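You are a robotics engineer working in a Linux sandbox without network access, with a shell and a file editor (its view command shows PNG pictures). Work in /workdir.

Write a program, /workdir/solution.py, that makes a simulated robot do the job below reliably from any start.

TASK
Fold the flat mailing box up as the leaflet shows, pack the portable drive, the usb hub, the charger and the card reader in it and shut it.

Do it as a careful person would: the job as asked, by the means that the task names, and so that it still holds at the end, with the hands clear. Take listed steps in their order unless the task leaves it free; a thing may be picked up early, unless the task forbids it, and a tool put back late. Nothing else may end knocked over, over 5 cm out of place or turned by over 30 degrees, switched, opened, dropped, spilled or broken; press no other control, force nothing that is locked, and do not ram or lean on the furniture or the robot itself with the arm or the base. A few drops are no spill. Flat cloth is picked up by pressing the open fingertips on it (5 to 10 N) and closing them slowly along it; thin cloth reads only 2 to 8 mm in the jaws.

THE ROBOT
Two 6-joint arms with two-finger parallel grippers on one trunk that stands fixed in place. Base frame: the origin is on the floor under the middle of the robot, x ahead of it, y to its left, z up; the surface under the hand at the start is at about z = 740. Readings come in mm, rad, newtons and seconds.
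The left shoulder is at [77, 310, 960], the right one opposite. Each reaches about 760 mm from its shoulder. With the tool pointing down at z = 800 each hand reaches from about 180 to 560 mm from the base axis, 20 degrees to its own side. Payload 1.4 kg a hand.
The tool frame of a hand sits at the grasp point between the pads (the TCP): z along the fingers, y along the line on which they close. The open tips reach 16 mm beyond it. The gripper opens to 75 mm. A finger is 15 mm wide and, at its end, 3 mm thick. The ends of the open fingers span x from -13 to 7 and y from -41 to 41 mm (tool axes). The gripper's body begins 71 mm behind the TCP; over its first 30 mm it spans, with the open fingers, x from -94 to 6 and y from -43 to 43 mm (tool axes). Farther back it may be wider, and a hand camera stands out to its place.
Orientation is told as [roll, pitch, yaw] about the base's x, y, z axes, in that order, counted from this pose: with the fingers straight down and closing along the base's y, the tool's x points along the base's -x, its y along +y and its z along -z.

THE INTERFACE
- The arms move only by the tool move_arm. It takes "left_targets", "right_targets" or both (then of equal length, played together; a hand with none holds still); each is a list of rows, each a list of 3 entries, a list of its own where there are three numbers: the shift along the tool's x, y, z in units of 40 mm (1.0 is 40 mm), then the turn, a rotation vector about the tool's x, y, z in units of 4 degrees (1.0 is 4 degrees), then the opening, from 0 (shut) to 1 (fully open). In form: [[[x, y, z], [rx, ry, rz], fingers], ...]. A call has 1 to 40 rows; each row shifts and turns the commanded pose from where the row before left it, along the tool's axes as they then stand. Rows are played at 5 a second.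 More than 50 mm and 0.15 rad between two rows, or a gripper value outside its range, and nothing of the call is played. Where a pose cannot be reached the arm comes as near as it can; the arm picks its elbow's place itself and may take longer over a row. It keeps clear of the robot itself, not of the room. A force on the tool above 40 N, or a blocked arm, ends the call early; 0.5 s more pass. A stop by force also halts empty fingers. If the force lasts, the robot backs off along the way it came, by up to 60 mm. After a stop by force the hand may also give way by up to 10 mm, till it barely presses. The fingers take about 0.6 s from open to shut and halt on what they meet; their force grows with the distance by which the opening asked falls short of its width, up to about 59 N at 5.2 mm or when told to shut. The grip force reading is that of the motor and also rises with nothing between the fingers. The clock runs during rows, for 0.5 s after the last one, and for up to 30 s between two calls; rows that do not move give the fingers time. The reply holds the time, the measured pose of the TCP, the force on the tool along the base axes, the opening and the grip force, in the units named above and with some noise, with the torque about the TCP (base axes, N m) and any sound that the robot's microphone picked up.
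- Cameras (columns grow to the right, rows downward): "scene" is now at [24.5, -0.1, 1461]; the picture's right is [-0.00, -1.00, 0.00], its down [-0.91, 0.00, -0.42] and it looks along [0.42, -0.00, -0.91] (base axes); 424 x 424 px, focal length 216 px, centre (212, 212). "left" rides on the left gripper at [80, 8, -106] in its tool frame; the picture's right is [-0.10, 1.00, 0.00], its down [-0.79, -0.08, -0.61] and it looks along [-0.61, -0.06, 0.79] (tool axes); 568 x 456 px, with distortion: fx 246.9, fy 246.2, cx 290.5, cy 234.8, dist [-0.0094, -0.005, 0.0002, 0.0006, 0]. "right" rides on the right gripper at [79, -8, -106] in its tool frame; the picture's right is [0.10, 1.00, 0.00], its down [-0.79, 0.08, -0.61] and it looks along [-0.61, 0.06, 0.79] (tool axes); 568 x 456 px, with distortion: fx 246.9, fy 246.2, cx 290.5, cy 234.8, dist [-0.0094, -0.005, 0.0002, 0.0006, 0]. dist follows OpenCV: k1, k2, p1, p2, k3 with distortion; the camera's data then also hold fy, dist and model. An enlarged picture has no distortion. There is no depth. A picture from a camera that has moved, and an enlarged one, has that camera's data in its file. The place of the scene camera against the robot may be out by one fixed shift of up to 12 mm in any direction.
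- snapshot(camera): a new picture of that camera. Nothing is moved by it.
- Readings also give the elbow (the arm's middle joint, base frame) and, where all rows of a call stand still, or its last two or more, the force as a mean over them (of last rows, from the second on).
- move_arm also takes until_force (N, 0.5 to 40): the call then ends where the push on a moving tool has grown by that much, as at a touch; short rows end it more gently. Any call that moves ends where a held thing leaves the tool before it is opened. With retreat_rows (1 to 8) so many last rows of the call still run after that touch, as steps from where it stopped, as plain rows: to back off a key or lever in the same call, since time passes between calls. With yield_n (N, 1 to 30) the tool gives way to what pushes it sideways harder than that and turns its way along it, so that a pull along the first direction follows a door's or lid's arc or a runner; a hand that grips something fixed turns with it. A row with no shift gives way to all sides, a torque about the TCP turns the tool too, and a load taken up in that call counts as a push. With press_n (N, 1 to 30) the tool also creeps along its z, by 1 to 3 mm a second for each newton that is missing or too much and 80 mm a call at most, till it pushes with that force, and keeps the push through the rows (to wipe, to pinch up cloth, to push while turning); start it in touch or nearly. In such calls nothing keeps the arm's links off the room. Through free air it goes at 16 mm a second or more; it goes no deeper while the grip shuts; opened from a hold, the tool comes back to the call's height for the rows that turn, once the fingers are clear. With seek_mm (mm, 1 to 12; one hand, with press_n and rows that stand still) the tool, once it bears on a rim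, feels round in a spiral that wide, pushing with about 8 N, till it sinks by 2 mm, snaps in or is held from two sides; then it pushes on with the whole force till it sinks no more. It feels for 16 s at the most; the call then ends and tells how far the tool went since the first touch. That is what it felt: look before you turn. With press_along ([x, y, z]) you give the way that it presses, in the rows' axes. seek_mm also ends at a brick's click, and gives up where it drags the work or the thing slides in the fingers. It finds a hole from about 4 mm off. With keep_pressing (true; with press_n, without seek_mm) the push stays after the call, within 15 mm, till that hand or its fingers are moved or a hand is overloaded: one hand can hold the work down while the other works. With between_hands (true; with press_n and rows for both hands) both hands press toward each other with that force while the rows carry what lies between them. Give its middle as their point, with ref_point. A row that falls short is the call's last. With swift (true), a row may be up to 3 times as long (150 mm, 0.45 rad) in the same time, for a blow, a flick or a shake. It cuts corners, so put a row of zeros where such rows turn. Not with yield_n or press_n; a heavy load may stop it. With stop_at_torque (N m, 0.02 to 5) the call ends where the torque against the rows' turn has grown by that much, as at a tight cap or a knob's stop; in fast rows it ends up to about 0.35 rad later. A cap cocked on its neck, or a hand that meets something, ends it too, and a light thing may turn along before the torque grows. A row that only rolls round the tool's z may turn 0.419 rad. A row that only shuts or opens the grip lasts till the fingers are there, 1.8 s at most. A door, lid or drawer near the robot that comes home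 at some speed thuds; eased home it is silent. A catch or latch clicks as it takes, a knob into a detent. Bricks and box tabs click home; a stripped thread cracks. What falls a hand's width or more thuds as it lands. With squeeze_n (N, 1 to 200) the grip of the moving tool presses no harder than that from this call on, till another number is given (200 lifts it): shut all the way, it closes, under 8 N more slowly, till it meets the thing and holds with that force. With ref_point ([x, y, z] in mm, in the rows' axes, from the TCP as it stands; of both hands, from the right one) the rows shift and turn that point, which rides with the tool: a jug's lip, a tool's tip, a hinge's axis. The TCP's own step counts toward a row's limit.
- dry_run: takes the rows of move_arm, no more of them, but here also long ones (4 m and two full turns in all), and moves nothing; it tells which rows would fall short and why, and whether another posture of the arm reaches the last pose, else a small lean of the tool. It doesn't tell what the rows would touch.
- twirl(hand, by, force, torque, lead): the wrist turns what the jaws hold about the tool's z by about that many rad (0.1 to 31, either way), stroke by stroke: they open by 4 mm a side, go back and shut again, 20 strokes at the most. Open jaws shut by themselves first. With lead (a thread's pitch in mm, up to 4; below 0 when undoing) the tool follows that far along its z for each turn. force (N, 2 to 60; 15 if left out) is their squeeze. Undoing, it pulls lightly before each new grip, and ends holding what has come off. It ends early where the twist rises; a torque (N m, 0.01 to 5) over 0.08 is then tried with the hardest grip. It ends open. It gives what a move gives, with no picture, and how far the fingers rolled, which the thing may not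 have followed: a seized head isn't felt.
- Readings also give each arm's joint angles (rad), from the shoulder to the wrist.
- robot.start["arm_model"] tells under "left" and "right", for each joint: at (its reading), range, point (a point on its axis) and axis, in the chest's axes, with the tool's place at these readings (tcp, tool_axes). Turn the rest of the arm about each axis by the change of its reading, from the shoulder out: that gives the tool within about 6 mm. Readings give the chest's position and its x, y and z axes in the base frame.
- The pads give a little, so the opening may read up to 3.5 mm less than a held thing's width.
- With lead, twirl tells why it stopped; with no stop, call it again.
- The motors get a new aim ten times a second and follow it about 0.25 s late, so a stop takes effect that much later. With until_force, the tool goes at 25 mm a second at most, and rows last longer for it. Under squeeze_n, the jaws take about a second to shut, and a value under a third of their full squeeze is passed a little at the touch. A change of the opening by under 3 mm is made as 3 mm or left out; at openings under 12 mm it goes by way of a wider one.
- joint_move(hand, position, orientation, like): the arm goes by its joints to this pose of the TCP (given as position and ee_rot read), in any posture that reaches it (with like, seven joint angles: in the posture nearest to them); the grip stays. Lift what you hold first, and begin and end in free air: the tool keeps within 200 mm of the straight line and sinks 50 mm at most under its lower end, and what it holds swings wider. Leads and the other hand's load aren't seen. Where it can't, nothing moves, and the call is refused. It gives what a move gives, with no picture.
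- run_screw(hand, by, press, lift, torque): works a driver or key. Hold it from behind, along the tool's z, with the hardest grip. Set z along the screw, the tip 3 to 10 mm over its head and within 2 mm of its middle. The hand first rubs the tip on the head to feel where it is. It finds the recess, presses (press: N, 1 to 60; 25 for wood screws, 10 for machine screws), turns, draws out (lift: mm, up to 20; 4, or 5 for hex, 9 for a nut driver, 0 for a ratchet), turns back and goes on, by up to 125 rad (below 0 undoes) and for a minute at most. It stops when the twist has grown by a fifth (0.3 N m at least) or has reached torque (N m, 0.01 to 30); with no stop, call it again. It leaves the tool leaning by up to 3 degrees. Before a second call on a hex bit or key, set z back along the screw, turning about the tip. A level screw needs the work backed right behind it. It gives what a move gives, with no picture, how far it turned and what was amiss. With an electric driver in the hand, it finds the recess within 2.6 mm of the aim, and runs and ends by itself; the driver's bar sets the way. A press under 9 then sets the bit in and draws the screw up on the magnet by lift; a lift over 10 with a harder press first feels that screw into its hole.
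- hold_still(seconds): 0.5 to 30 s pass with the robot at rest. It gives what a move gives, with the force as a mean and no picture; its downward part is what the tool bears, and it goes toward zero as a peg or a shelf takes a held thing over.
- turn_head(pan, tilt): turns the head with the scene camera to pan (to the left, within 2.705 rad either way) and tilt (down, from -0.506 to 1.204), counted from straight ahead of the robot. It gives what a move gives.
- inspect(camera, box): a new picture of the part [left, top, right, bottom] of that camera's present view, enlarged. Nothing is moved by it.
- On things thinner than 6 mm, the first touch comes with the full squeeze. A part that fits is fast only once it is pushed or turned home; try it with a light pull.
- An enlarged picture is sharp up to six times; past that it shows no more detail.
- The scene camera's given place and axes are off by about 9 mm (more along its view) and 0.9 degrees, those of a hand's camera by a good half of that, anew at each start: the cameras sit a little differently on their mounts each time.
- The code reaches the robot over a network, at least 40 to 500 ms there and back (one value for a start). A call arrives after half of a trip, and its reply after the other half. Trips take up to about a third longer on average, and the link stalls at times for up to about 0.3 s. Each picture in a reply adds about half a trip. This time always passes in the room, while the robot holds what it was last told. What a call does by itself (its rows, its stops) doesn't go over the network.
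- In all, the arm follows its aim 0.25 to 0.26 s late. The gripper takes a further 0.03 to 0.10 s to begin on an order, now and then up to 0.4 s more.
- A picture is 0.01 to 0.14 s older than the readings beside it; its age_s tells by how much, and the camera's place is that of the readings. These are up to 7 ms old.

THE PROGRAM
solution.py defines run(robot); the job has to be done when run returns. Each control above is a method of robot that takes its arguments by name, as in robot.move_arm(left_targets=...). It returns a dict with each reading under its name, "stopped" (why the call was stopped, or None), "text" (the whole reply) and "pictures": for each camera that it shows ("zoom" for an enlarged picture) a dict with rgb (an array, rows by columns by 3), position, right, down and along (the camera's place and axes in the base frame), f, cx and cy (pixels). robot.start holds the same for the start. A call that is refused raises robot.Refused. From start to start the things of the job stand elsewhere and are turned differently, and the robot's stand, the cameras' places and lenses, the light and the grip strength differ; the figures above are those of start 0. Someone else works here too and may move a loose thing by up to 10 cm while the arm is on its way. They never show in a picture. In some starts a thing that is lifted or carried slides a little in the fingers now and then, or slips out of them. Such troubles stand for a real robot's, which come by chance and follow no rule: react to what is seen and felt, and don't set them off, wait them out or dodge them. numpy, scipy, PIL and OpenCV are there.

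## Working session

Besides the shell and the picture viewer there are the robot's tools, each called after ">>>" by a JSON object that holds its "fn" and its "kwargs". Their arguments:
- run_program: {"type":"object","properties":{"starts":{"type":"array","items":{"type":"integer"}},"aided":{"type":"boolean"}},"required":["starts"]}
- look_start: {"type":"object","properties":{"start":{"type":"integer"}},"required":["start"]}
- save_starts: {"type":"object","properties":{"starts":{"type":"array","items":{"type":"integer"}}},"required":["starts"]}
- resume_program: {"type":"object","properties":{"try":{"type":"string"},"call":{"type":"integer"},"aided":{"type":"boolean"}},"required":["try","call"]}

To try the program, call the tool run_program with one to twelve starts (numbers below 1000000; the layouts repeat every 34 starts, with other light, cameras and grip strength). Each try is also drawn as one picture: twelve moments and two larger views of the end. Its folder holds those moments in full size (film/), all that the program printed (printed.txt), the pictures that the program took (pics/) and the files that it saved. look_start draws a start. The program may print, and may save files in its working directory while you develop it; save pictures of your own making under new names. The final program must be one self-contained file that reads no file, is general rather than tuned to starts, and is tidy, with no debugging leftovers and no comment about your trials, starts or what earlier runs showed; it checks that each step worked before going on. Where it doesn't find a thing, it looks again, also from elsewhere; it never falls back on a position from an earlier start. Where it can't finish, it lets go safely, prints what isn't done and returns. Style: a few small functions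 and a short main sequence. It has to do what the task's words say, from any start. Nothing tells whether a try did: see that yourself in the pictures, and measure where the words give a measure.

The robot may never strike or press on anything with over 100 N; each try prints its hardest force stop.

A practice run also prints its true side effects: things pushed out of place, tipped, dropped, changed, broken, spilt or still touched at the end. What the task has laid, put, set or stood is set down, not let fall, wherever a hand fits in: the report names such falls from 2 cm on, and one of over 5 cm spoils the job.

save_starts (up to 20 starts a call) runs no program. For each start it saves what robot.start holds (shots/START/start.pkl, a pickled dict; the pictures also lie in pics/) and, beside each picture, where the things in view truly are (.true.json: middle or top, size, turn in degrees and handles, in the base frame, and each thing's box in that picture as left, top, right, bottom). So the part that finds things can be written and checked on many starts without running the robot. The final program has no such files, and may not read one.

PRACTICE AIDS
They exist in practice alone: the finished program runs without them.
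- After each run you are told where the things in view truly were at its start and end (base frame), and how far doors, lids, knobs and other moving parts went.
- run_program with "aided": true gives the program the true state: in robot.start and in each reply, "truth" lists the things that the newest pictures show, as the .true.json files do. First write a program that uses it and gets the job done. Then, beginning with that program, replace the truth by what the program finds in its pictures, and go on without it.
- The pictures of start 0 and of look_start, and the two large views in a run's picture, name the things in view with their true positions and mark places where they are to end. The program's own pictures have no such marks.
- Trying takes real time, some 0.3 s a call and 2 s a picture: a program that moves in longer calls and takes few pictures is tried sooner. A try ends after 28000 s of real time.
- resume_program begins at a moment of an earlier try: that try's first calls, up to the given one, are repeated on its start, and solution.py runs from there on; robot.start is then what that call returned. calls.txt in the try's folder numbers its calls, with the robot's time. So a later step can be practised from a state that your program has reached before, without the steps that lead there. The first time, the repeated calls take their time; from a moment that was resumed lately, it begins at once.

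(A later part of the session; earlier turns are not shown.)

```bash
cd /workdir && cat src/c_see.py
```

```text
# ------------------------------------------------------------------------------------ pictures

CARD_HUE = 0.105


class View:
    """A picture, its camera, and its colours as log(red/green), log(blue/green), log(light)."""

    def __init__(self, picture):
        self.picture = picture
        left, _, right = np.linalg.svd(vec(picture['right'], picture['down'], picture['along']).T)
        self.camera = vec(*picture['position']), left @ right
        rgb = cv2.GaussianBlur(picture['rgb'].astype(np.float32), (0, 0), 0.8) + 1
        self.light = rgb.mean(2)
        self.colour = np.log(np.dstack([rgb[..., 0] / rgb[..., 1], rgb[..., 2] / rgb[..., 1], self.light]))

    def pose_in(self, p, axes):
        return axes.T @ (self.camera[0] - p), axes.T @ self.camera[1]

    def project(self, points, camera=None):
        at, axes = camera or self.camera
        local, picture = (points - at) @ axes, self.picture
        x, y = (local[..., k] / np.maximum(local[..., 2], 1) for k in (0, 1))
        if 'dist' in picture:
            k1, k2, p1, p2, k3 = picture['dist']
            r2 = np.minimum(x * x + y * y, 4)
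            bulge = 1 + k1 * r2 + k2 * r2 ** 2 + k3 * r2 ** 3
            x, y = (x * bulge + 2 * p1 * x * y + p2 * (r2 + 2 * x * x),
                    y * bulge + p1 * (r2 + 2 * y * y) + 2 * p2 * x * y)
        return np.stack([picture['cx'] + picture['f'] * x - 0.5,
                         picture['cy'] + picture.get('fy', picture['f']) * y - 0.5], -1)

    @cached_property
    def table_colour(self):
        grid = np.stack(np.meshgrid(np.arange(270, 640, 6), np.arange(-280, 280, 6), [TABLE]), -1)
        pixels = self.project(grid.reshape(-1, 3))
        colours = np.stack([sample(self.colour[..., k], pixels) for k in range(3)], -1)
        colours = colours[colours[:, 1] < np.nanpercentile(colours[:, 1], 40) + 0.13]
        near = abs(colours[:, 0] - np.percentile(colours[:, 0], 20)) < 0.03
        return np.median(colours[near], 0).astype(np.float32)

    @cached_property
    def tones(self):
        return self.colour - self.table_colour

    def cover(self, solids, shape, scale=1):
        """Mask of the pixels that convex solids (given by their corners) cover."""
        mask = np.zeros(shape, np.uint8)
        pixels = np.int32(np.round(((self.project(np.concatenate(solids)) + 0.5) * scale - 0.5) * 16))
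        for corners in np.split(pixels, np.cumsum([len(solid) for solid in solids])[:-1]):
            cv2.fillConvexPoly(mask, cv2.convexHull(corners), 1, cv2.LINE_8, 4)
        return mask


def sample(image, pixels, outside=np.nan):
    return map_coordinates(image, [pixels[..., 1], pixels[..., 0]], order=1, cval=outside)


def masked_sum(image, mask):
    return cv2.mean(image, mask)[0] * cv2.countNonZero(mask)


def match(likeness, mask, ring=7):
    """How well a mask fits a map of likeness (1 for, -1 against), near its rim: 1 at best."""
    disc = np.ones((2 * ring + 1,) * 2, np.uint8)
    inner, outer = mask - cv2.erode(mask, disc), cv2.dilate(mask, disc) - mask
    return (cv2.mean(likeness, inner)[0] - cv2.mean(likeness, outer)[0]) / 2


CELL = 4
GRID = np.stack(np.meshgrid(np.arange(0, 950, CELL), np.arange(-550, 550, CELL), [TABLE], indexing='ij'), -1)[:, :, 0]


def from_above(view, image, height=0, outside=-1):
    """An image of a view, laid out on the grid of the table."""
    return np.float32(sample(image, view.project(GRID + height * UP), outside))


def grid_mask(outline, origin=GRID[0, 0], shape=GRID.shape[:2]):
    corners = np.round((outline[:, :2] - origin[:2])[:, ::-1] / CELL * 16)
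    return cv2.fillPoly(np.zeros(shape, np.uint8), [np.int32(corners)], 1, shift=4)


def stamp(outline, yaw):
    """Mask of a turned outline, with its origin in the middle."""
    half = int(np.linalg.norm(outline, axis=1).max() / CELL) + 7
    return grid_mask(outline @ rot(UP, yaw)[:2, :2].T, -CELL * vec(half, half), (2 * half + 1,) * 2)


def search_table(likeness, outline, yaws):
    """The place on the grid where an outline fits a map of likeness best, and how well it fits."""
    found, disc = [], np.ones((9, 9), np.uint8)
    for yaw in yaws:
        mask = stamp(outline, yaw)
        inner, outer = mask - cv2.erode(mask, disc), cv2.dilate(mask, disc) - mask
        pattern = np.float32((mask / mask.sum() + inner / inner.sum()) / 4 - outer / outer.sum() / 2)
        scores = cv2.filter2D(likeness, -1, pattern, borderType=cv2.BORDER_REPLICATE)
        best = np.unravel_index(scores.argmax(), scores.shape)
        found.append((scores[best], *GRID[best][:2], yaw))
    return vec(*max(found)[1:]), max(found)[0]


def card_map(view):
    """1 where a picture shows card, -1 where it shows table, 0 where it shows something else."""
    hue, blue, light = np.moveaxis(view.tones, -1, 0)
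    plain = (light > -1.1) & (hue < 0.36) & (hue > -0.2) & ((blue < 0.1) | (light > -0.4) & (hue < 0.04))
    return np.float32(np.clip((hue / CARD_HUE - 0.5) * 3, -1, 1) * plain)


def dark_lines(view):
    """0 to 1: how much a pixel looks like the dark cut edge of corrugated card."""
    light = view.colour[..., 2]
    ridge = cv2.morphologyEx(light, cv2.MORPH_BLACKHAT, np.ones((7, 7), np.uint8))
    return np.clip(cv2.GaussianBlur(ridge, (0, 0), 1.0) / 0.3, 0, 1)


# ------------------------------------------------------------------------------------ the box

def mirrored(half):
    return half + [(u, -v) for u, v in reversed(half)]


def make_panels():
    """Name: (parent, a point of the crease, the way it points when flat, outline)."""
    panels = {
        'base': (None, (0, 0), U, mirrored([(71.6, 101.6), (-71.6, 101.6)])),
        'front': ('base', (-71.6, 0), -U, mirrored([(-71.6, 102), (-116.6, 102)])),
        'top': ('front', (-116.6, 0), -U, mirrored([(-116.6, 98.5), (-123.3, 98.5)])),
        'inner': ('top', (-123.3, 0), -U, mirrored([(-123.3, 98.5), (-165.5, 96)])),
        'back': ('base', (71.6, 0), U, mirrored([(71.6, 101.5), (117, 101.5)])),
        'lid': ('back', (117, 0), U, mirrored([(117, 98), (251, 98)])),
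        'tuck': ('lid', (251, 0), U, mirrored([(251, 92), (289, 82)]))}
    sided = {
        'side': ('base', (0, 101.6), V, [(-68.2, 101.6), (-68.2, 146.7), (68.2, 146.7), (68.2, 101.6)]),
        'front ear': ('side', (-68.2, 0), -U,
                      [(-68.2, 103.5), (-127.5, 103.5), (-127.5, 134), (-108, 145), (-68.2, 145)]),
        'back ear': ('side', (68.2, 0), U, [(68.2, 104), (122, 105), (122, 135), (104, 145), (68.2, 145)]),
        'wing': ('lid', (0, 97), V, [(123, 97), (124, 102), (129.5, 109.5), (139, 118), (152, 127),
                                     (165, 134.5), (231, 134.5), (245, 97)])}
    for side, (name, (parent, point, out, outline)) in itertools.product(HANDS, sided.items()):
        panels[name, side] = ((parent, side) if parent == 'side' else parent, (point[0], side * point[1]),
                              out * [1, side, 1], [(u, side * v) for u, v in outline])
    return {name: (parent, vec(*point, CARD / 2), np.cross(out, UP),
                   np.array([(u, v, CARD / 2) for u, v in outline]))
            for name, (parent, point, out, outline) in panels.items()}


PANELS = make_panels()
FOLD_LIMITS = dict(front=92, top=95, inner=110, back=92, lid=95, tuck=105)
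# The left half of the flat blank's outline.
BLANK = [(289, 0), (289, 82), (251, 91.5), (251, 98), (245, 98), (231, 134.5), (165, 134.5), (152, 127),
         (139, 118), (129.5, 109.5), (124, 102), (123, 98), (122, 105), (122, 135), (104, 145), (69, 145),
         (69, 146.7), (-69, 146.7), (-69, 145), (-108, 145), (-127.5, 134), (-127.5, 103.5), (-118, 102.5),
         (-118, 98.5), (-165, 96), (-165, 0)]
# Corners of the cut edges that show as dark lines on a panel that stands.
CUT_EDGES = {'side': (1, 2), 'front ear': (2, 3, 4), 'back ear': (2, 3, 4), 'wing': (2, 3, 4, 5, 6, 7)}


def blank_outline(place):
    """Points along the flat blank's upper edge, and the outward normals there."""
    points, normals = [], []
    for start, end in zip(np.array(BLANK[:-1]), np.array(BLANK[1:])):
        length = norm(end - start)
        if length >= 9:
            along = (end - start) / length
            for s, side in itertools.product(np.linspace(2.5, length - 2.5, int(length / 4)), HANDS):
                u, v = start + along * s
                points.append((u, side * v, CARD))
                normals.append((along[1], -side * along[0], 0))
    return placed(place, points), np.array(normals) @ frame(place)[1].T


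def along_line(corners, spacing):
    return np.concatenate([np.linspace(a, b, int(norm(b - a) / spacing) + 2)[:-1]
                           for a, b in zip(corners[:-1], corners[1:])])


class Box:
    """Where the box stands and how far each of its creases is folded."""

    def __init__(self, place, folds=None):
        self.place = vec(*place)
        self.folds = dict.fromkeys(PANELS, 0.0) | (folds or {})

    def poses(self):
        """For each panel, the turn and shift that take it from the flat blank to the base frame."""
        poses = {None: frame(self.place)[::-1]}
        for name, (parent, point, axis, _) in PANELS.items():
            turned, shift = poses[parent]
            folded = turned @ rot(axis, self.folds[name])
            poses[name] = folded, shift + (turned - folded) @ point
        return poses

    def solids(self, poses=None):
        poses, half = poses or self.poses(), UP * CARD / 2
        return [np.r_[outline + half, outline - half] @ poses[name][0].T + poses[name][1]
                for name, (_, _, _, outline) in PANELS.items()]

    def points(self):
        """Points all over the panels."""
        sheets = [along_line(np.r_[solid, solid[:1]][:len(solid) // 2 + 1] * k + (1 - k) * solid.mean(0), 7)
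                  for solid in self.solids() for k in np.linspace(0.1, 1, 7)]
        return np.concatenate(sheets)

    def cut_edges(self, view, poses, names):
        """Pixels along those cut edges of the side walls and the panels named that face the camera."""
        pixels = [np.zeros((0, 2))]
        for name, edge in EDGE_POINTS.items():
            turned, shift = poses[name]
            points = edge @ turned.T + shift
            sight = view.camera[0] - points[0]
            if (name in names or name[0] == 'side') and abs(turned[:, 1] @ sight) > 0.6 * norm(sight):
                pixels.append(view.project(points))
        return np.concatenate(pixels)

    def fit(self, view, unknown=(), moved=False):
        """Fit the place, and the folds named unknown, to a picture; tell how well it fits."""
        cards, lines = cv2.resize(card_map(view), None, fx=2, fy=2), dark_lines(view)
        names = list(unknown)

        def score(numbers):
            if any(angle > FOLD_LIMITS.get(name, 130) for name, angle in zip(names, numbers[3:])):
                return -np.inf
            box = Box(numbers[:3], self.folds | dict(zip(names, numbers[3:])))
            poses = box.poses()
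            outline = masked_sum(cards, view.cover(box.solids(poses), cards.shape, 2))
            return outline + 25 * sample(lines, box.cut_edges(view, poses, names), 0).sum()

        numbers = np.r_[self.place, [self.folds[name] for name in names]]
        numbers[:3] = climb(lambda place: score(np.r_[place, numbers[3:]]), numbers[:3],
                            vec(8, 8, 3) * (4 if moved else 1), 4 if moved else 2)[0]
        for k in range(3, len(numbers)):
            tries = [np.r_[numbers[:k], angle, numbers[k + 1:]] for angle in np.arange(-48 * ('ear' in names[k - 3][0]), 121, 4)]
            numbers = max([numbers] + tries, key=score)
        numbers = climb(score, numbers, [2, 2, 0.8] + [4] * len(names), 3)[0]
        self.place = numbers[:3]
        self.folds.update(zip(names, numbers[3:]))
        return match(cards, view.cover(self.solids(), cards.shape, 2), 12)


EDGE_POINTS = {(name, side): along_line(PANELS[name, side][3][list(corners)], 3)
               for name, corners in CUT_EDGES.items() for side in HANDS}


# ------------------------------------------------------------------------------------ the devices

def rectangle(length, width):
    return np.array(mirrored([(length / 2, width / 2), (-length / 2, width / 2)]))


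@dataclass(frozen=True)
class Device:
    """A thing to pack: its size, its colour against the table's, and its place in the box."""
    name: str
    length: float
    width: float
    height: float
    tone: tuple
    slot: tuple

    def outline(self):
        return rectangle(self.length, self.width)

    def solid(self, place):
        return placed(place, [(*corner, z) for z in (0, self.height) for corner in self.outline()])

    def mask(self, *places):
        """The cells of the table's grid that it covers at a place, or on the straight way between two."""
        corners = np.concatenate([self.solid(place)[:4, :2] for place in places])
        return grid_mask(cv2.convexHull(np.float32(corners))[:, 0]) > 0

    def points(self, place):
        across = [np.linspace(-size / 2, size / 2, int(size / 6) + 2) for size in (self.length, self.width)]
        return placed(place, np.stack(np.meshgrid(*across, (2, 9, self.height)), -1).reshape(-1, 3))

    def likeness(self, view):
        """1 where a picture has the device's colour and -1 where it has not."""
        tones, tone = view.tones[..., :len(self.tone)], vec(*self.tone)
        share = tones @ tone / (tone @ tone)
        astray = np.linalg.norm(tones - share[..., None] * tone, axis=-1) / norm(tone)
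        likeness = np.clip(6 * (share - 0.45), -1, 1) - np.clip(10 * (astray / np.maximum(share, 1) - 0.18), 0, 2)
        return np.float32(np.maximum(likeness, -1))

    def find(self, view, near=None):
        """Its place in a picture, searched for all over unless it is known nearly, and how well it fits."""
        likeness, start = self.likeness(view), near
        if near is None:
            start = search_table(from_above(view, likeness, self.height), self.outline(), range(0, 180, 15))[0]
        likeness = cv2.resize(likeness, None, fx=2, fy=2)

        def mask(place):
            return view.cover([self.solid(place)], likeness.shape, 2)

        place = climb(lambda place: masked_sum(likeness, mask(place)), start, (4, 4, 6), 3)[0]
        pixels = view.project(self.solid(place))
        is_whole = np.all((pixels > 5) & (pixels < np.subtract(view.light.shape[::-1], 5)))
        return place, match(likeness, mask(place), 10) * (is_whole or near is not None)


DEVICES = (Device('portable drive', 84, 54, 17, (-0.08, 0.21, -0.92), (6, 54, 0)),
           Device('usb hub', 86, 32, 18, (0.83, 0.14), (6, -1, 0)),
           Device('charger', 52, 40, 20, (-0.84, 0.2), (33, -55, 90)),
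           Device('card reader', 66, 40, 16, (0.49, -0.53), (-22, -58, 90)))
```

```bash
cd /workdir && cat src/d_rig.py src/e_calibrate.py src/f_hold.py
```

```text
# ------------------------------------------------------------------------------------ the robot

WORLD = vec(0, 0, 0)


class Rig:
    """The robot and the box. Aims are told in the box frame unless another place is given."""

    def __init__(self, robot):
        self.robot, self.reply = robot, robot.start
        self.arms = {side: Arm(side, robot.start) for side in HANDS}
        self.box = Box(WORLD)
        self.scene = View(robot.start['pictures']['scene'])
        self.scene_fix = np.zeros(3), np.eye(3)
        self.clicks = 0

    def joints(self, side):
        return self.arms[side].joints(*self.arms[side].read(self.reply))

    def opening(self, side):
        return self.reply[HANDS[side] + '_opening']

    def aim(self, side):
        return self.arms[side].aim.into(self.box.place)

    def tip(self, side):
        """Where the aimed point of a hand has got to."""
        p, axes = self.arms[side].true_pose(self.joints(side))
        return seen_from(self.box.place, p + axes @ self.arms[side].aim.at)

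    def can(self, side, *aims):
        return all(self.arms[side].can(aim.out_of(self.box.place)) for aim in aims)

    def first_reachable(self, side, aims, rise=60):
        for aim in aims:
            if self.can(side, aim, aim.but(p=aim.p + rise * UP, F=NO_FORCE)):
                return aim
        raise Trouble(f'the {HANDS[side]} hand cannot reach')

    def play(self, poses, **options):
        """Move hands through poses; one that has fewer rows waits at its last."""
        rows = {side: self.arms[side].rows(own) for side, own in poses.items()}
        count = max(map(len, rows.values()))
        for own in rows.values():
            (_, _, fingers), end = own[-1]
            own += [([[0, 0, 0], [0, 0, 0], fingers], end)] * (count - len(own))
        for first in range(0, count, 40):
            targets = {}
            for side, own in rows.items():
                targets[HANDS[side] + '_targets'] = [row for row, _ in own[first:first + 40]]
                self.arms[side].told = own[first:first + 40][-1][1]
            self.reply = self.robot.move_arm(**targets, **options)
            self.clicks += self.reply['text'].count('click')
            halted = [arm for arm in self.arms.values()
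                      if self.reply['stopped'] or f'{arm.name} hand out of reach' in self.reply['text']]
            for arm in halted:
                arm.take_up(self.reply, arm.told[2])
            if halted:
                raise Trouble(self.reply['stopped'] or 'a pose was out of reach')

    def move_both(self, goals, step=30, turn=6, force_step=2.5, slack=25, **options):
        """Take each hand through its goals, all in the same time."""
        ways = {side: interpolate(self.aim(side), own, step, turn, force_step) for side, own in goals.items()}
        count = max(map(len, ways.values()))
        ways = {side: [way[(k * len(way) - 1) // count].out_of(self.box.place) for k in range(1, count + 1)]
                for side, way in ways.items()}
        self.play({side: self.arms[side].commands(way) for side, way in ways.items()}, **options)
        for side in goals:
            if norm(self.aim(side).p - self.tip(side)) > slack:
                raise Trouble(f'the {HANDS[side]} hand is not where it should be')

    def move(self, side, *goals, **options):
        self.move_both({side: goals}, **options)

    def swing_joints(self, goals):
        """Go by the joints, through free air; goals are pairs of joint angles and opening."""
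        self.play({side: self.arms[side].swing(*goal) for side, goal in goals.items()})
        for side, (joints, _) in goals.items():
            self.arms[side].rest_at(joints)

    def swing(self, aims):
        solved = {side: self.arms[side].solve(aim.out_of(self.box.place)) for side, aim in aims.items()}
        if min(room for _, _, room in solved.values()) < 0.02:
            raise Trouble('a hand cannot reach')
        self.swing_joints({side: (solved[side][0], aim.g) for side, aim in aims.items()})
        for side, aim in aims.items():
            self.arms[side].aim = aim.out_of(self.box.place)

    def park(self, *sides):
        """Take the hands out of the scene camera's way."""
        goals = {}
        for side in sides or HANDS:
            arm, home = self.arms[side], vec(250, 390 * side, 985)
            if norm(arm.told[0] - home) > 1:
                goals[side] = arm.joints(home, tool(yaw=20 * side)), arm.told[2]
        if goals:
            self.swing_joints(goals)

    def let_go(self):
        """Ease off, open what grips, draw back along the fingers and make the commands known again."""
        for side, arm in self.arms.items():
            p, axes = arm.read(self.reply)
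            width = self.opening(side)
            opening = arm.told[2] if width < 1.5 else 75 if width < 20 else min(75, width + 12)
            back = p - 50 * axes[:, 2]
            way = [(p, axes, opening)] * 4 + [(back, axes, opening), (back + 70 * UP, axes, opening)]
            if p[2] < TABLE + 200:
                with suppress(Trouble):
                    self.play({side: way}, squeeze_n=200)
            with suppress(self.robot.Refused):
                self.reply = self.robot.joint_move(
                    hand=arm.name, position=self.reply[arm.name + '_position'],
                    orientation=self.reply[arm.name + '_ee_rot'], like=self.reply[arm.name + '_joint angles'])
            arm.take_up(self.reply, opening)
        with suppress(Trouble):
            self.park()

    def scene_view(self, points=None):
        """A picture of the scene camera, enlarged to the points if any are given."""
        self.park()
        if points is None:
            view = self.scene = View(self.robot.snapshot(camera='scene')['pictures']['scene'])
        else:
            pixels, size = self.scene.project(points), len(self.scene.light)
            half = min(np.ptp(pixels, axis=0).max() / 2 + 12, size / 2)
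            middle = np.clip((pixels.min(0) + pixels.max(0)) / 2, half, size - half)
            part = [int(x) for x in (*(middle - half), *(middle + half))]
            view = View(self.robot.inspect(camera='scene', box=part)['pictures']['zoom'])
        view.camera = view.camera[0] + self.scene_fix[0], self.scene_fix[1] @ view.camera[1]
        return view

    def hand_view(self, side):
        self.reply = self.robot.hold_still(seconds=0.5)
        view = View(self.robot.snapshot(camera=HANDS[side])['pictures'][HANDS[side]])
        view.camera = self.arms[side].true_camera(self.joints(side))
        return view

    def look(self, *unknown):
        """Find the box again, and the angles of the creases named."""
        for wide in (False, True, False, False):
            before = Box(self.box.place, self.box.folds)
            view = self.scene_view(table_corners() if wide else np.concatenate(self.box.solids()))
            if self.box.fit(view, unknown, wide) < 0.45:
                self.box.place = before.place
                self.box.folds |= before.folds
            elif norm(self.box.place - before.place) < 25:
                return view
        raise GiveUp('finding the box')


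def table_corners():
    return np.array(list(itertools.product((200, 700), (-410, 410), [TABLE])))


def attempt(rig, what, act, unknown=()):
    """Try a step, let go if it goes wrong, and look at the box afterwards."""
    try:
        act()
    except Trouble as trouble:
        print(f'{what}: {trouble}')
        rig.let_go()
    rig.look(*unknown)


# ------------------------------------------------------------------------------------ calibration
# The flat blank is a pattern of known shape. The scene camera and both hand cameras are matched to
# its outline, which ties the arms, the cameras and the table together.

def find_edges(view, pixels, normals, reach):
    """How far along each normal the card ends, and how clear that edge is."""
    steps = np.arange(-reach - 4, reach + 4.01, 0.5)
    lines, across = pixels[:, None] + normals[:, None] * steps[:, None], normals[:, None, ::-1] * [1, -1]
    hue = np.mean([sample(view.colour[..., 0], lines + across * k) for k in (-1.5, 0, 1.5)], 0)
    drop = convolve1d(np.nan_to_num(hue), np.r_[-np.ones(6), 0, np.ones(6)] / 6, axis=1)
    light = sample(view.light, lines, 0)
    even = minimum_filter1d(light, 15) > np.maximum(0.6 * maximum_filter1d(light, 15), 45)
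    drop = np.where(even & (abs(steps) <= reach) & (drop < 0.2), drop, 0)
    best = np.clip(np.argmax(drop * (1 - 0.3 * (steps / reach) ** 2), 1), 1, len(steps) - 2)
    before, peak, after = (drop[np.arange(len(pixels)), best + k] for k in (-1, 0, 1))
    between = np.clip((before - after) / 2 / np.minimum(before - 2 * peak + after, -1e-9), -1, 1)
    return steps[best] + 0.5 * between * ((before > 0) & (after > 0)), peak


@dataclass
class Edges:
    """Points of the blank's outline, the pixels where a view shows them and the edge's normals there."""
    view: View
    points: np.ndarray
    pixels: np.ndarray
    normals: np.ndarray

    def misses(self, camera, points=None):
        shown = self.view.project(self.points if points is None else points, camera)
        return ((shown - self.pixels) * self.normals).sum(1)

    def only(self, keep):
        return Edges(self.view, self.points[keep], self.pixels[keep], self.normals[keep])


def match_blank(view, place, reaches):
    """Move a view's camera till the blank's outline lies on the picture's edges; give those edges."""
    points, outward = blank_outline(place)
    (at, axes), change = view.camera, np.zeros(6)

    def camera(change):
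        return at + change[:3], rot(change[3:], 0.3) @ axes

    for reach in reaches:
        pixels = view.project(points)
        normals = (view.project(points + np.cross(UP, outward)) - pixels)[:, ::-1] * [1, -1]
        normals /= np.linalg.norm(normals, axis=1)[:, None] + 1e-9
        normals *= np.sign(((view.project(points + outward) - pixels) * normals).sum(1))[:, None]
        offsets, clearness = find_edges(view, pixels, normals, reach)
        edges = Edges(view, points, pixels + normals * offsets[:, None], normals).only(clearness > 0.055)
        change = least_squares(lambda x: np.r_[edges.misses(camera(x)), x / 30], change,
                               loss='cauchy', f_scale=max(0.7, reach / 5)).x
        view.camera = camera(change)
    near = abs(edges.misses(view.camera)) < 1.2
    return edges.only(near) if near.sum() > max(90, 0.8 * len(near)) else None


def point_camera(view, place):
    """Turn a view's camera, by up to 13 degrees, till the blank's outline lies near the card's edges."""
    points, outward = (part[::3] for part in blank_outline(place))
    lit = cv2.erode(view.light, np.ones((5, 5))) > 50
    hue = np.where(lit, cv2.GaussianBlur(view.colour[..., 0], (0, 0), 2), np.nan)

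    def score(camera):
        inner, outer = (sample(hue, view.project(points + k * outward, camera)) for k in (-9, 9))
        return np.where(inner - outer < 0.2, np.clip(inner - outer, -0.05, 0.1), 0).sum()

    turns = itertools.product(np.arange(-13, 13.1, 1.3), np.arange(-13, 13.1, 1.3), range(-9, 10, 3))
    view.camera = max(((view.camera[0], view.camera[1] @ rot(turn)) for turn in turns), key=score)


def finger_end(side):
    return vec(6, 38.6 * side, 16)


def find_fingertip(view, mount, side):
    """The pixel where an open finger ends in its own camera's picture, or nan."""
    guess, root = (view.project(finger_end(side) + vec(0, 2.2 * side, -24) * k, mount) for k in (0, 1))
    along = (guess - root) / norm(guess - root)
    across = vec(-along[1], along[0])
    s, t = np.meshgrid(np.arange(-45, 28, 0.25), np.arange(-30, 30, 0.25), indexing='ij')
    red = cv2.GaussianBlur(np.float32(view.picture['rgb'][..., 0]), (0, 0), 0.5)
    patch = sample(red, guess + s[..., None] * along + t[..., None] * across)
    dark, bright = np.percentile(patch[:40], 15), np.median(patch[-100:])
    labels = cv2.connectedComponents(np.uint8(patch < (dark + bright) / 2))[1]
    finger = labels == np.bincount(labels[0], minlength=2)[1:].argmax() + 1
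    width = finger.sum(1)
    end = np.nonzero(width >= 8)[0].max(initial=0)
    if bright < 1.7 * dark or not 40 <= end <= len(width) - 8 or width[end - 20] > 50 or width[end - 39] > 70:
        return vec(np.nan, np.nan)
    rows = slice(end - 14, end - 4)
    return guess + along * s[end, 0] + across * t[rows][finger[rows]].mean()


def fit_arm(arm, sights):
    """Find the errors of an arm that explain what its camera saw: the blank, and its own fingertips."""
    view, loads = sights[0][1].view, [arm.load(joints) for joints, _, _ in sights]
    tips = [tips for _, _, tips in sights if np.isfinite(tips).all()]

    def misses(errors):
        parts = [errors / ERROR_SIZE]
        for (joints, edges, _), load in zip(sights, loads):
            parts.append(edges.misses(arm.true_camera(joints, errors, load)) * 4.5 / len(edges.points) ** 0.5)
        if tips:
            ends = view.project(np.array([finger_end(side) for side in HANDS]), arm.true_mount(errors))
            parts.append((ends - np.median(tips, 0)).ravel() / 0.15)
        return np.concatenate(parts)

    fit = least_squares(misses, arm.errors, x_scale=ERROR_SIZE, max_nfev=12)
    arm.errors = fit.x
    return np.sqrt(2 * fit.cost / len(sights))


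def viewing_poses(arm, place, chance):
    """Joint angles of varied poses over the table from which the hand's camera sees much of the blank."""
    points, poses = blank_outline(place)[0], []
    while len(poses) < 22:
        p = chance.uniform((290, -120, TABLE + 85), (500, 120, TABLE + 140))
        yaw, pitch, roll = chance.uniform((-110, -25, -30), (110, 30, 30))
        axes = tool(0, pitch, yaw - 30 * arm.side) @ rot(U, roll)
        camera = p + axes @ arm.mount[0]
        x, y, z = ((points - camera) @ axes @ arm.mount[1]).T
        in_sight = np.sum((abs(x) < z) & (y < 0.25 * z) & (y > -0.85 * z))
        if (in_sight >= (170 if poses else 220) and camera[0] > 220 and (p + axes @ WRIST)[0] < 560
                and arm.can(Aim(p, axes, 75, at=np.zeros(3)), 0.2)):
            poses.append(arm.joints(p, axes))
    return poses[:1] + sorted(poses[1:], key=lambda joints: joints[5])


def calibrate_arm(rig, side, chance):
    arm, sights = rig.arms[side], []
    arm.errors = np.zeros(len(ERROR_SIZE))
    for joints in viewing_poses(arm, rig.box.place, chance):
        rig.swing_joints({side: (joints, 75)})
        view = rig.hand_view(side)
        if len(sights) < 2:
            point_camera(view, rig.box.place)
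        edges = match_blank(view, rig.box.place, (20, 12, 6, 3))
        if edges:
            sights.append((rig.joints(side), edges, [find_fingertip(view, arm.mount, k) for k in HANDS]))
            if len(sights) < 5:
                fit_arm(arm, sights)
    return len(sights) >= 14 and fit_arm(arm, sights) < 12


def locate_blank(rig):
    """Find the blank with the scene camera, turning the head if it has to."""
    for pan, tilt in ((0, 1.0), (0, 1.1), (0.2, 1.0), (-0.2, 1.0)):
        rig.robot.turn_head(pan=pan, tilt=tilt)
        view = rig.scene_view()
        place, score = search_table(from_above(view, card_map(view)), np.array(mirrored(BLANK)), range(-60, 61, 2))
        view, rig.box = rig.scene_view(blank_outline(place)[0]), Box(place)
        rig.box.fit(view)
        at, axes = view.camera
        if score > 0.4 and match_blank(view, rig.box.place, (10, 6, 3)):
            rig.scene_fix = view.camera[0] - at, view.camera[1] @ axes.T
            return
    raise GiveUp('finding the flat box')


def calibrate(rig):
    """Calibrate the scene camera and each arm; an arm is done again if the blank moved meanwhile."""
    locate_blank(rig)
    rig.look()
    chance = np.random.default_rng(2)
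    for side in HANDS:
        for _ in range(3):
            before, good = rig.box.place, calibrate_arm(rig, side, chance)
            rig.look()
            if good and norm(rig.box.place - before) < 2:
                break
        else:
            raise GiveUp(f'calibrating the {HANDS[side]} arm')
    middles = {arm: arm.joints(vec(360, 0, TABLE + 40), DOWN) for arm in rig.arms.values()}
    shift = np.mean([arm.chain(j)[0] - arm.true_pose(j)[0] for arm, j in middles.items()], 0) * [1, 1, 0]
    for arm in rig.arms.values():
        arm.errors[6:9] += shift
    rig.scene_fix = rig.scene_fix[0] + shift, rig.scene_fix[1]
    rig.box.place = rig.box.place + shift


# ------------------------------------------------------------------------------------ holding the box

SIDE_WALL = 101.6
RIM = 46.3


def leaning(side, lean, pitch, turn=0):
    """Axes of a hand that leans out to its own side, for a box that is turned by -turn."""
    return rot(UP, turn) @ tool(side * lean, pitch)


def reach_over(rig, side, point, force, lean, pitch, turn=0):
    """Bring the shut fingers over a point, leaning more if need be; give the aim that presses on it."""
    tilts = [leaning(side, lean + more, pitch - more, turn) for more in range(0, 21, 2)]
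    corners = [TIP + np.clip(-10 * axes[2], -1, 1) * [7, 2.5, 0] for axes in tilts]
    aim = rig.first_reachable(side, [Aim(point, axes, 0, -force * UP, at) for axes, at in zip(tilts, corners)])
    rig.swing({side: aim.but(p=(*aim.p[:2], 70), F=NO_FORCE)})
    return aim


def hold_down(rig, side, *how):
    aim = reach_over(rig, side, *how)
    rig.move(side, aim.but(p=aim.p + 9 * UP, F=NO_FORCE))
    rig.move(side, aim.but(F=NO_FORCE), aim, step=10, force_step=4)


def lift_off(rig, side):
    rig.move(side, dict(F=NO_FORCE), vec(*rig.aim(side).p[:2], 80), force_step=5)


def come_down(rig, side, aim, height=50):
    rig.swing({side: aim.shifted(height * UP)})
    rig.move(side, aim, slack=10)


def touch_table(rig, side, aim, slide):
    """Set the shut fingers on the table and draw them a little along it; tell the height felt."""
    come_down(rig, side, aim.shifted(10 * UP), 60)
    rig.move(side, aim.p + 6 * UP, aim.p, dict(F=-4 * UP), aim.p + slide, step=2.5, force_step=1.4)
    return rig.tip(side)[2]


def wall_axes(side, angle):
    """The way up a side wall, and the way square to it into the box."""
    c, s = cos_sin(angle)
    return vec(0, side * c, s), vec(0, -side * s, c)


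def side_grip(side, u=0, angle=84):
    return Aim(vec(u, side * SIDE_WALL, CARD / 2) + 22 * wall_axes(side, angle)[0], leaning(side, 90 - angle, -8), 38)


FRONT_GRIP = Aim((-68, -15, 28), tool(-24, yaw=90), 34)


def grip_wall(rig, side, aim, force=0):
    come_down(rig, side, aim)
    rig.move(side, dict(g=0))
    if not 1 < rig.opening(side) < 12:
        raise Trouble('the fingers missed the wall')
    rig.move(side, dict(F=-force * UP))


def release_wall(rig, side):
    rig.move(side, dict(F=NO_FORCE), *[dict(g=30)] * 3, rig.aim(side).p + 55 * UP)


def way_between(places):
    """Places of the box in small steps."""
    counts = [int(max(norm((b - a)[:2]) / 12, abs(b - a)[2] / 4.5)) + 2 for a, b in zip(places, places[1:])]
    return np.concatenate([np.linspace(a, b, n)[1:] for a, b, n in zip(places, places[1:], counts)])


def slide_box(rig, *goals):
    """Take the box by a wall that stands and slide it over the table."""
    way = way_between([rig.box.place, *map(np.array, goals)])
    grips = [(RIGHT, FRONT_GRIP)] if is_rolled(rig.box) else []
    grips += [(side, side_grip(side, u)) for u in (0, -30, 30) for side in HANDS if side_is_up(rig.box, side)]
    for side, grip in grips:
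        if rig.can(side, grip, grip.shifted(50 * UP)) and all(rig.arms[side].can(grip.out_of(x)) for x in way):
            grip_wall(rig, side, grip)
            rig.play({side: rig.arms[side].commands([grip.but(g=0).out_of(place) for place in way])})
            rig.box.place = way[-1]
            release_wall(rig, side)
            return
    raise Trouble('no hand can slide the box')
```

```bash
cd /workdir && cat src/g_tray.py
```

```text
# ------------------------------------------------------------------------------------ steps 2 to 6
# Card springs back by about half of what it is folded, so every crease is folded well past its goal.

def side_is_up(box, side):
    return box.folds['side', side] > 68


def pry_side(rig, side, height):
    """Push on a flat side wall's cut edge and lift it by friction, so that a finger fits under it."""
    inward, held = -side * V, rig.aim(-side).F

    def edge(angle, push, lift):
        up, normal = wall_axes(side, angle)
        return dict(p=vec(0, side * SIDE_WALL, height) + 45 * up, F=lift * normal - push * up)

    rig.move_both({side: [edge(0, 13, -3)], -side: [dict(F=held - 6.5 * inward)]}, force_step=2)
    rig.move(side, edge(0, 13, 0), edge(10, 13, 3), *[edge(angle, 13, 5) for angle in (20, 30, 40, 48)],
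             step=1.5, force_step=1, slack=99)
    rig.move_both({side: [edge(35, 3, 1), dict(p=(0, side * 155, 20), F=NO_FORCE)], -side: [dict(F=held)]},
                  step=8, force_step=3)


def fold_side(rig, side):
    """One hand holds the base down; the other gets under the side wall and folds it right over."""
    def under(angle, force, radius=36, inwards=0):
        up, normal = wall_axes(side, angle)
        return dict(p=vec(0, side * (SIDE_WALL + 2 * up[2]), CARD / 2 - 3 * normal[2]) + radius * up,
                    F=force * normal - inwards * up)

    hold_down(rig, -side, (0, -side * 58, CARD), 22, 15, -10)
    finger = Aim((0, side * 155, 0), leaning(side, -2, 0), at=(0, -2 * side, 16))
    height = touch_table(rig, side, finger, -side * 8 * V)
    if rig.box.folds['side', side] < 20:
        pry_side(rig, side, height)
    low = rig.first_reachable(side, (finger.but(p=(0, side * 155, height + 2 + pitch / 10), R=leaning(side, 30, pitch))
                                     for pitch in range(0, 26, 5)))
    rig.move(side, low, dict(p=low.p - side * 10 * V, F=-side * 3 * V), step=6)
    rig.move(side, under(20, 4, 41, 4), under(30, 4, 40, 4), under(45, 5, 38, 2), under(60, 5),
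             dict(under(70, 4), R=leaning(side, 20, 0)), step=5)
    rig.move(side, *[under(angle, 4) for angle in range(80, 131, 10)], under(140, 8), under(150, 15),
             under(164, 22), step=8)
    rig.move(side, under(130, 2), under(110, 0), (0, side * 110, 70), step=12, force_step=4)
    lift_off(rig, -side)
    rig.box.folds |= {('side', side): 83, ('front ear', side): -36, ('back ear', side): -36}


def turn_ear(rig, side, end, start, flipped=False):
    """Take an ear between the nearly shut fingers and turn it as far as the wrist goes; tell where it rests."""
    up, inward = wall_axes(side, 82)
    axis, crease = np.cross(end * U, inward), vec(68.2 * end, side * SIDE_WALL, CARD / 2) + 26 * up
    radius, pitch = (35, -18) if flipped else (35, -10) if end > 0 else (47, 0)

    def fork(angle, opening, force=0, ahead=0):
        axes = tool(side * 8, pitch * np.clip((110 - angle) / 70, 0, 1), 180 * flipped)
        return Aim(crease + rot(axis, angle) @ U * end * radius + inward * np.clip(angle / 10 - 10, 0, 5),
                   rot(axis, angle + ahead) @ axes, opening, force * rot(axis, angle) @ inward, (3, 0, 16))

    def loose(angle, opening):
        return rig.first_reachable(side, (fork(angle, opening, 0, ahead) for ahead in range(0, 33, 3)), 45)

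    come_down(rig, side, loose(start, 36 if flipped else 48), 45)
    angles = [angle for angle in np.arange(start + 25, 161, 5) if rig.can(side, fork(angle, 6, 1.5))]
    if not angles:
        raise Trouble('the wrist cannot turn the ear')
    rig.move(side, loose(start + 5, 24), loose(start + 12, 12), loose(start + 20, 6), turn=7)
    rig.move(side, *[fork(angle, 6, 1.5) for angle in angles], turn=7)
    rest = 0.57 * (angles[-1] - 10)
    rig.move(side, *[loose(angle, 6) for angle in np.linspace(angles[-1], rest, 6)], dict(g=30),
             loose(rest, 30).shifted(45 * UP), turn=8)
    return rest


def pinch_back_ear(rig, side):
    """Pinch a back ear flat against its side wall."""
    up, inward = wall_axes(side, 85)

    def jaws(angle, outside, shut=False):
        c, s = cos_sin(angle)
        gap = 34 * s + outside + CARD
        return Aim(vec(68.2 + 34 * c, side * SIDE_WALL, CARD / 2) + 24 * up + inward * (gap / 2 - outside - 1.3),
                   leaning(side, 5, -8), 0 if shut else gap, at=(6.5, 0, 16))

    come_down(rig, side, jaws(55, 12), 40)
    rig.move(side, jaws(70, 10), jaws(90, 8), jaws(110, 5), jaws(130, 2), jaws(145, 0), jaws(160, 0),
             *[jaws(175, 0, True)] * 4, step=8)
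    rig.move(side, jaws(160, 2), jaws(145, 3), *[jaws(angle, 4) for angle in (130, 110, 90, 75)], step=10)
    rig.move(side, rig.aim(side).p + 45 * UP)


def ear_is_in(box, name, side):
    return box.folds[name, side] > 70


def fold_ears(rig, side):
    """One hand holds the box by its wall; the other folds the ears of the opposite wall in."""
    folds = rig.box.folds
    grip_wall(rig, -side, side_grip(-side, 10), 3)
    if not ear_is_in(rig.box, 'back ear', side):
        if folds['back ear', side] < 60:
            turn_ear(rig, side, 1, max(folds['back ear', side] - 5, -22))
        pinch_back_ear(rig, side)
        folds['back ear', side] = 90
    if not ear_is_in(rig.box, 'front ear', side):
        if folds['front ear', side] < 28:
            folds['front ear', side] = turn_ear(rig, side, -1, max(folds['front ear', side] - 5, -22))
        folds['front ear', side] = turn_ear(rig, side, -1, folds['front ear', side], flipped=True)
    release_wall(rig, -side)


def on_flap(end, first, second, radius, v=0, hinge=48):
    """A point of the front (-1) or back (1) panels, bent at the base and at a second crease; the normal there."""
    (c1, s1), (c2, s2), beyond = cos_sin(first), cos_sin(first + second), radius - hinge
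    return vec(end * (71.6 + hinge * c1 + beyond * c2), v, CARD / 2 + hinge * s1 + beyond * s2), vec(-end * s2, 0, c2)


def raise_front(rig):
    """Push sideways on the front panels' cut edge and lift them by friction till the wall is upright."""
    def edge(front, top, push, lift=0, out=0):
        point, normal = on_flap(-1, front, top, 80, -97 - out)
        return dict(p=point + (height + contact - CARD / 2) * UP, F=push * V + lift * normal)

    fingers = (Aim((-151.6, -106, 0), leaning(RIGHT, 8, pitch), 0, -7 * UP, (0, 2, 16)) for pitch in range(7, 35, 2))
    finger = rig.first_reachable(RIGHT, fingers).but(F=NO_FORCE)
    hold_down(rig, LEFT, (0, 33, CARD), 24, 22, 3)
    held = rig.aim(LEFT).F
    height = touch_table(rig, RIGHT, finger, 5 * V)
    contact = max(0, -1.5 - height)
    first = dict(edge(0, 0, 12, -3), at=(0, 2, 16 - contact))
    rig.move_both({RIGHT: [first], LEFT: [dict(F=held - 6 * V)]}, force_step=2)
    rig.move(RIGHT, edge(10, 0, 12, 3.5), step=2.5, force_step=0.7)
    for front, top in ((25, 0), (40, 0), (55, 3), (70, 6), (83, 10)):
        rig.move(RIGHT, edge(front, top, 12 + top / 20, 3.5 + top / 18), step=5, force_step=0.7, slack=120)
        if rig.tip(RIGHT)[1] > -77:
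            break
    back = [edge(0.8 * front, 5, 6, 1), edge(0.6 * front, 4, 0, 0, 3), edge(0.6 * front, 4, 0, 0, 18)]
    rig.move_both({RIGHT: back, LEFT: [dict(F=held)]}, step=10, force_step=3)
    lift_off(rig, RIGHT)
    lift_off(rig, LEFT)
    rig.box.folds['front'] = 45


def is_rolled(box):
    return box.folds['front'] > 72 and box.folds['top'] + box.folds['inner'] > 150


def on_inner_wall(front, bend, opening, force=NO_FORCE):
    point, normal = on_flap(-1, front, bend, 87, -70)
    return Aim(point - 2.8 * normal, tool(yaw=90), opening, force, (0, -opening / 2 - 1.5, 16))


def lead_inner_wall(rig, most):
    """Lead the inner wall round the top of the front wall, unless that takes over so many N."""
    top, force, goal = vec(-69, -70, RIM), 4, None
    for _ in range(20):
        u, _, z = rig.tip(RIGHT) - top
        angle = (np.degrees(np.arctan2(u, z)) + 90) % 360 - 90
        rig.box.folds |= dict(front=52, top=min(angle / 2, 40), inner=max(angle - 85, 0))
        if goal:
            force = np.clip(force + (goal - angle - 3) * 0.2, 4, 12)
        if angle > 142 or (angle < 100 and force > most):
            break
        goal = angle + 12
        c, s = cos_sin(goal)
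        c2, s2 = cos_sin(max(angle + 6 + np.interp(angle, [60, 110], [8, 0]), 45))
        radius = np.interp(goal, [90, 130, 175], [37, 36, 34])
        rig.move(RIGHT, dict(p=top + radius * vec(s, 0, c), F=force * vec(c2, 0, -s2)), step=4)
    return angle > 142


def roll_inner_wall(rig):
    """With open jaws astride the front wall, roll the inner wall into the box.

    Where the ears get pushed in and prop it up, the hand eases off so that they spring back.
    """
    folds = rig.box.folds
    front, bend = min(folds['front'], 55), min(folds['top'] + folds['inner'], 40)
    come_down(rig, RIGHT, on_inner_wall(front, bend, 0).shifted(-16 * U), 40)
    rig.move(RIGHT, on_inner_wall(front + 10, bend, 0, U), step=6)
    for most in (7, 9, 11, 12):
        rig.move(RIGHT, on_inner_wall(76, bend + 5, 30, (2, 0, -bend / 30)),
                 on_inner_wall(86, bend + 12, 50, (2.5, 0, -0.5 - bend / 16)), step=6)
        if lead_inner_wall(rig, most):
            return
        bend = folds['top'] + folds['inner']
        rig.move(RIGHT, on_inner_wall(84, bend + 15, 50, (1.5, 0, -2)), on_inner_wall(62, bend, 30), step=8)
    raise Trouble('the inner wall does not come down')


def squeeze_double_wall(rig):
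    rig.move(RIGHT, dict(p=(-46, -70, 7), F=(-2.5, 0, -5)), dict(p=(-46, -70, 6), F=(-5, 0, 0)), step=3)
    for opening in (40, 32):
        rig.move(RIGHT, dict(p=(-46, -70, 6), g=opening, at=(0, -opening / 2 - 1.5, 16)), step=3)
    for _ in range(3):
        middle = -73 + min(rig.opening(RIGHT), 24) / 2
        rig.move(RIGHT, dict(p=(middle, -70, 7), g=0, at=TIP, F=NO_FORCE), step=3, squeeze_n=200)


def roll_front(rig):
    """One hand rolls the inner wall over and squeezes it upright; the other presses till its tabs click."""
    rig.clicks = 0
    hold_down(rig, LEFT, (42, 12, CARD), 24, 27, 0)
    roll_inner_wall(rig)
    squeeze_double_wall(rig)
    rig.move(LEFT, dict(F=NO_FORCE), (30, 58, 12), (22, 110, 80), force_step=5)
    hold_down(rig, LEFT, (-67, 73, RIM + 4), 28, 24, 5)
    for tries, squeeze in enumerate((20, 12, 8) + (200, 20, 12, 8, 4) * 2):
        if tries < 3 or rig.clicks < 2:
            rig.move(RIGHT, dict(F=-5 * UP), dict(F=-15 * UP), squeeze_n=squeeze)
    rig.move_both({RIGHT: [dict(F=NO_FORCE)], LEFT: [dict(F=NO_FORCE), (-67, 90, 90)]}, force_step=5)
    rig.park(LEFT)
    rig.move(RIGHT, *[dict(g=19)] * 3, squeeze_n=200)
    rig.move(RIGHT, *[dict(g=45 if rig.clicks else 75)] * 3, rig.aim(RIGHT).p + 70 * UP)
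    if rig.clicks:
        walls = ['front', 'top', 'inner', *itertools.product(('side', 'front ear'), HANDS)]
        rig.box.folds |= dict.fromkeys(walls, 90)


def raise_back(rig):
    """One hand tips the tray, so that a finger of the other gets under the lid and lifts the back wall."""
    beside = rig.first_reachable(RIGHT, (Aim((176.6, -150, 8), leaning(RIGHT, 45, -pitch))
                                         for pitch in range(5, 30, 4)))

    def under(angle, force, behind):
        point, normal = on_flap(1, angle, min(angle / 3, 6), 105, -110, 45)
        return beside.but(p=point - behind * normal, F=force * normal)

    grip_wall(rig, LEFT, side_grip(LEFT, -30, 90))
    grip = rig.aim(LEFT)
    rig.move(LEFT, dict(p=grip.p + 34 * UP, F=0.6 * UP))
    come_down(rig, RIGHT, beside, 60)
    rig.move(RIGHT, beside.shifted(38 * V), step=10)
    rig.move_both({LEFT: [grip, dict(F=-8 * UP)], RIGHT: [under(8, 1.5, 0)]}, step=6)
    rig.move(RIGHT, *[under(angle, 2.4, np.interp(angle, [0, 45, 90], [18, 16, 8]))
                      for angle in range(17, 99, 9)], step=10)
    rig.move(RIGHT, under(80, 1.5, 16), under(60, 0.5, 16), under(45, 0, 16), under(32, 0, 16),
             under(32, 0, 16).shifted(-48 * V), step=15)
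    release_wall(rig, LEFT)
    rig.box.folds |= dict(back=38, lid=2)
```

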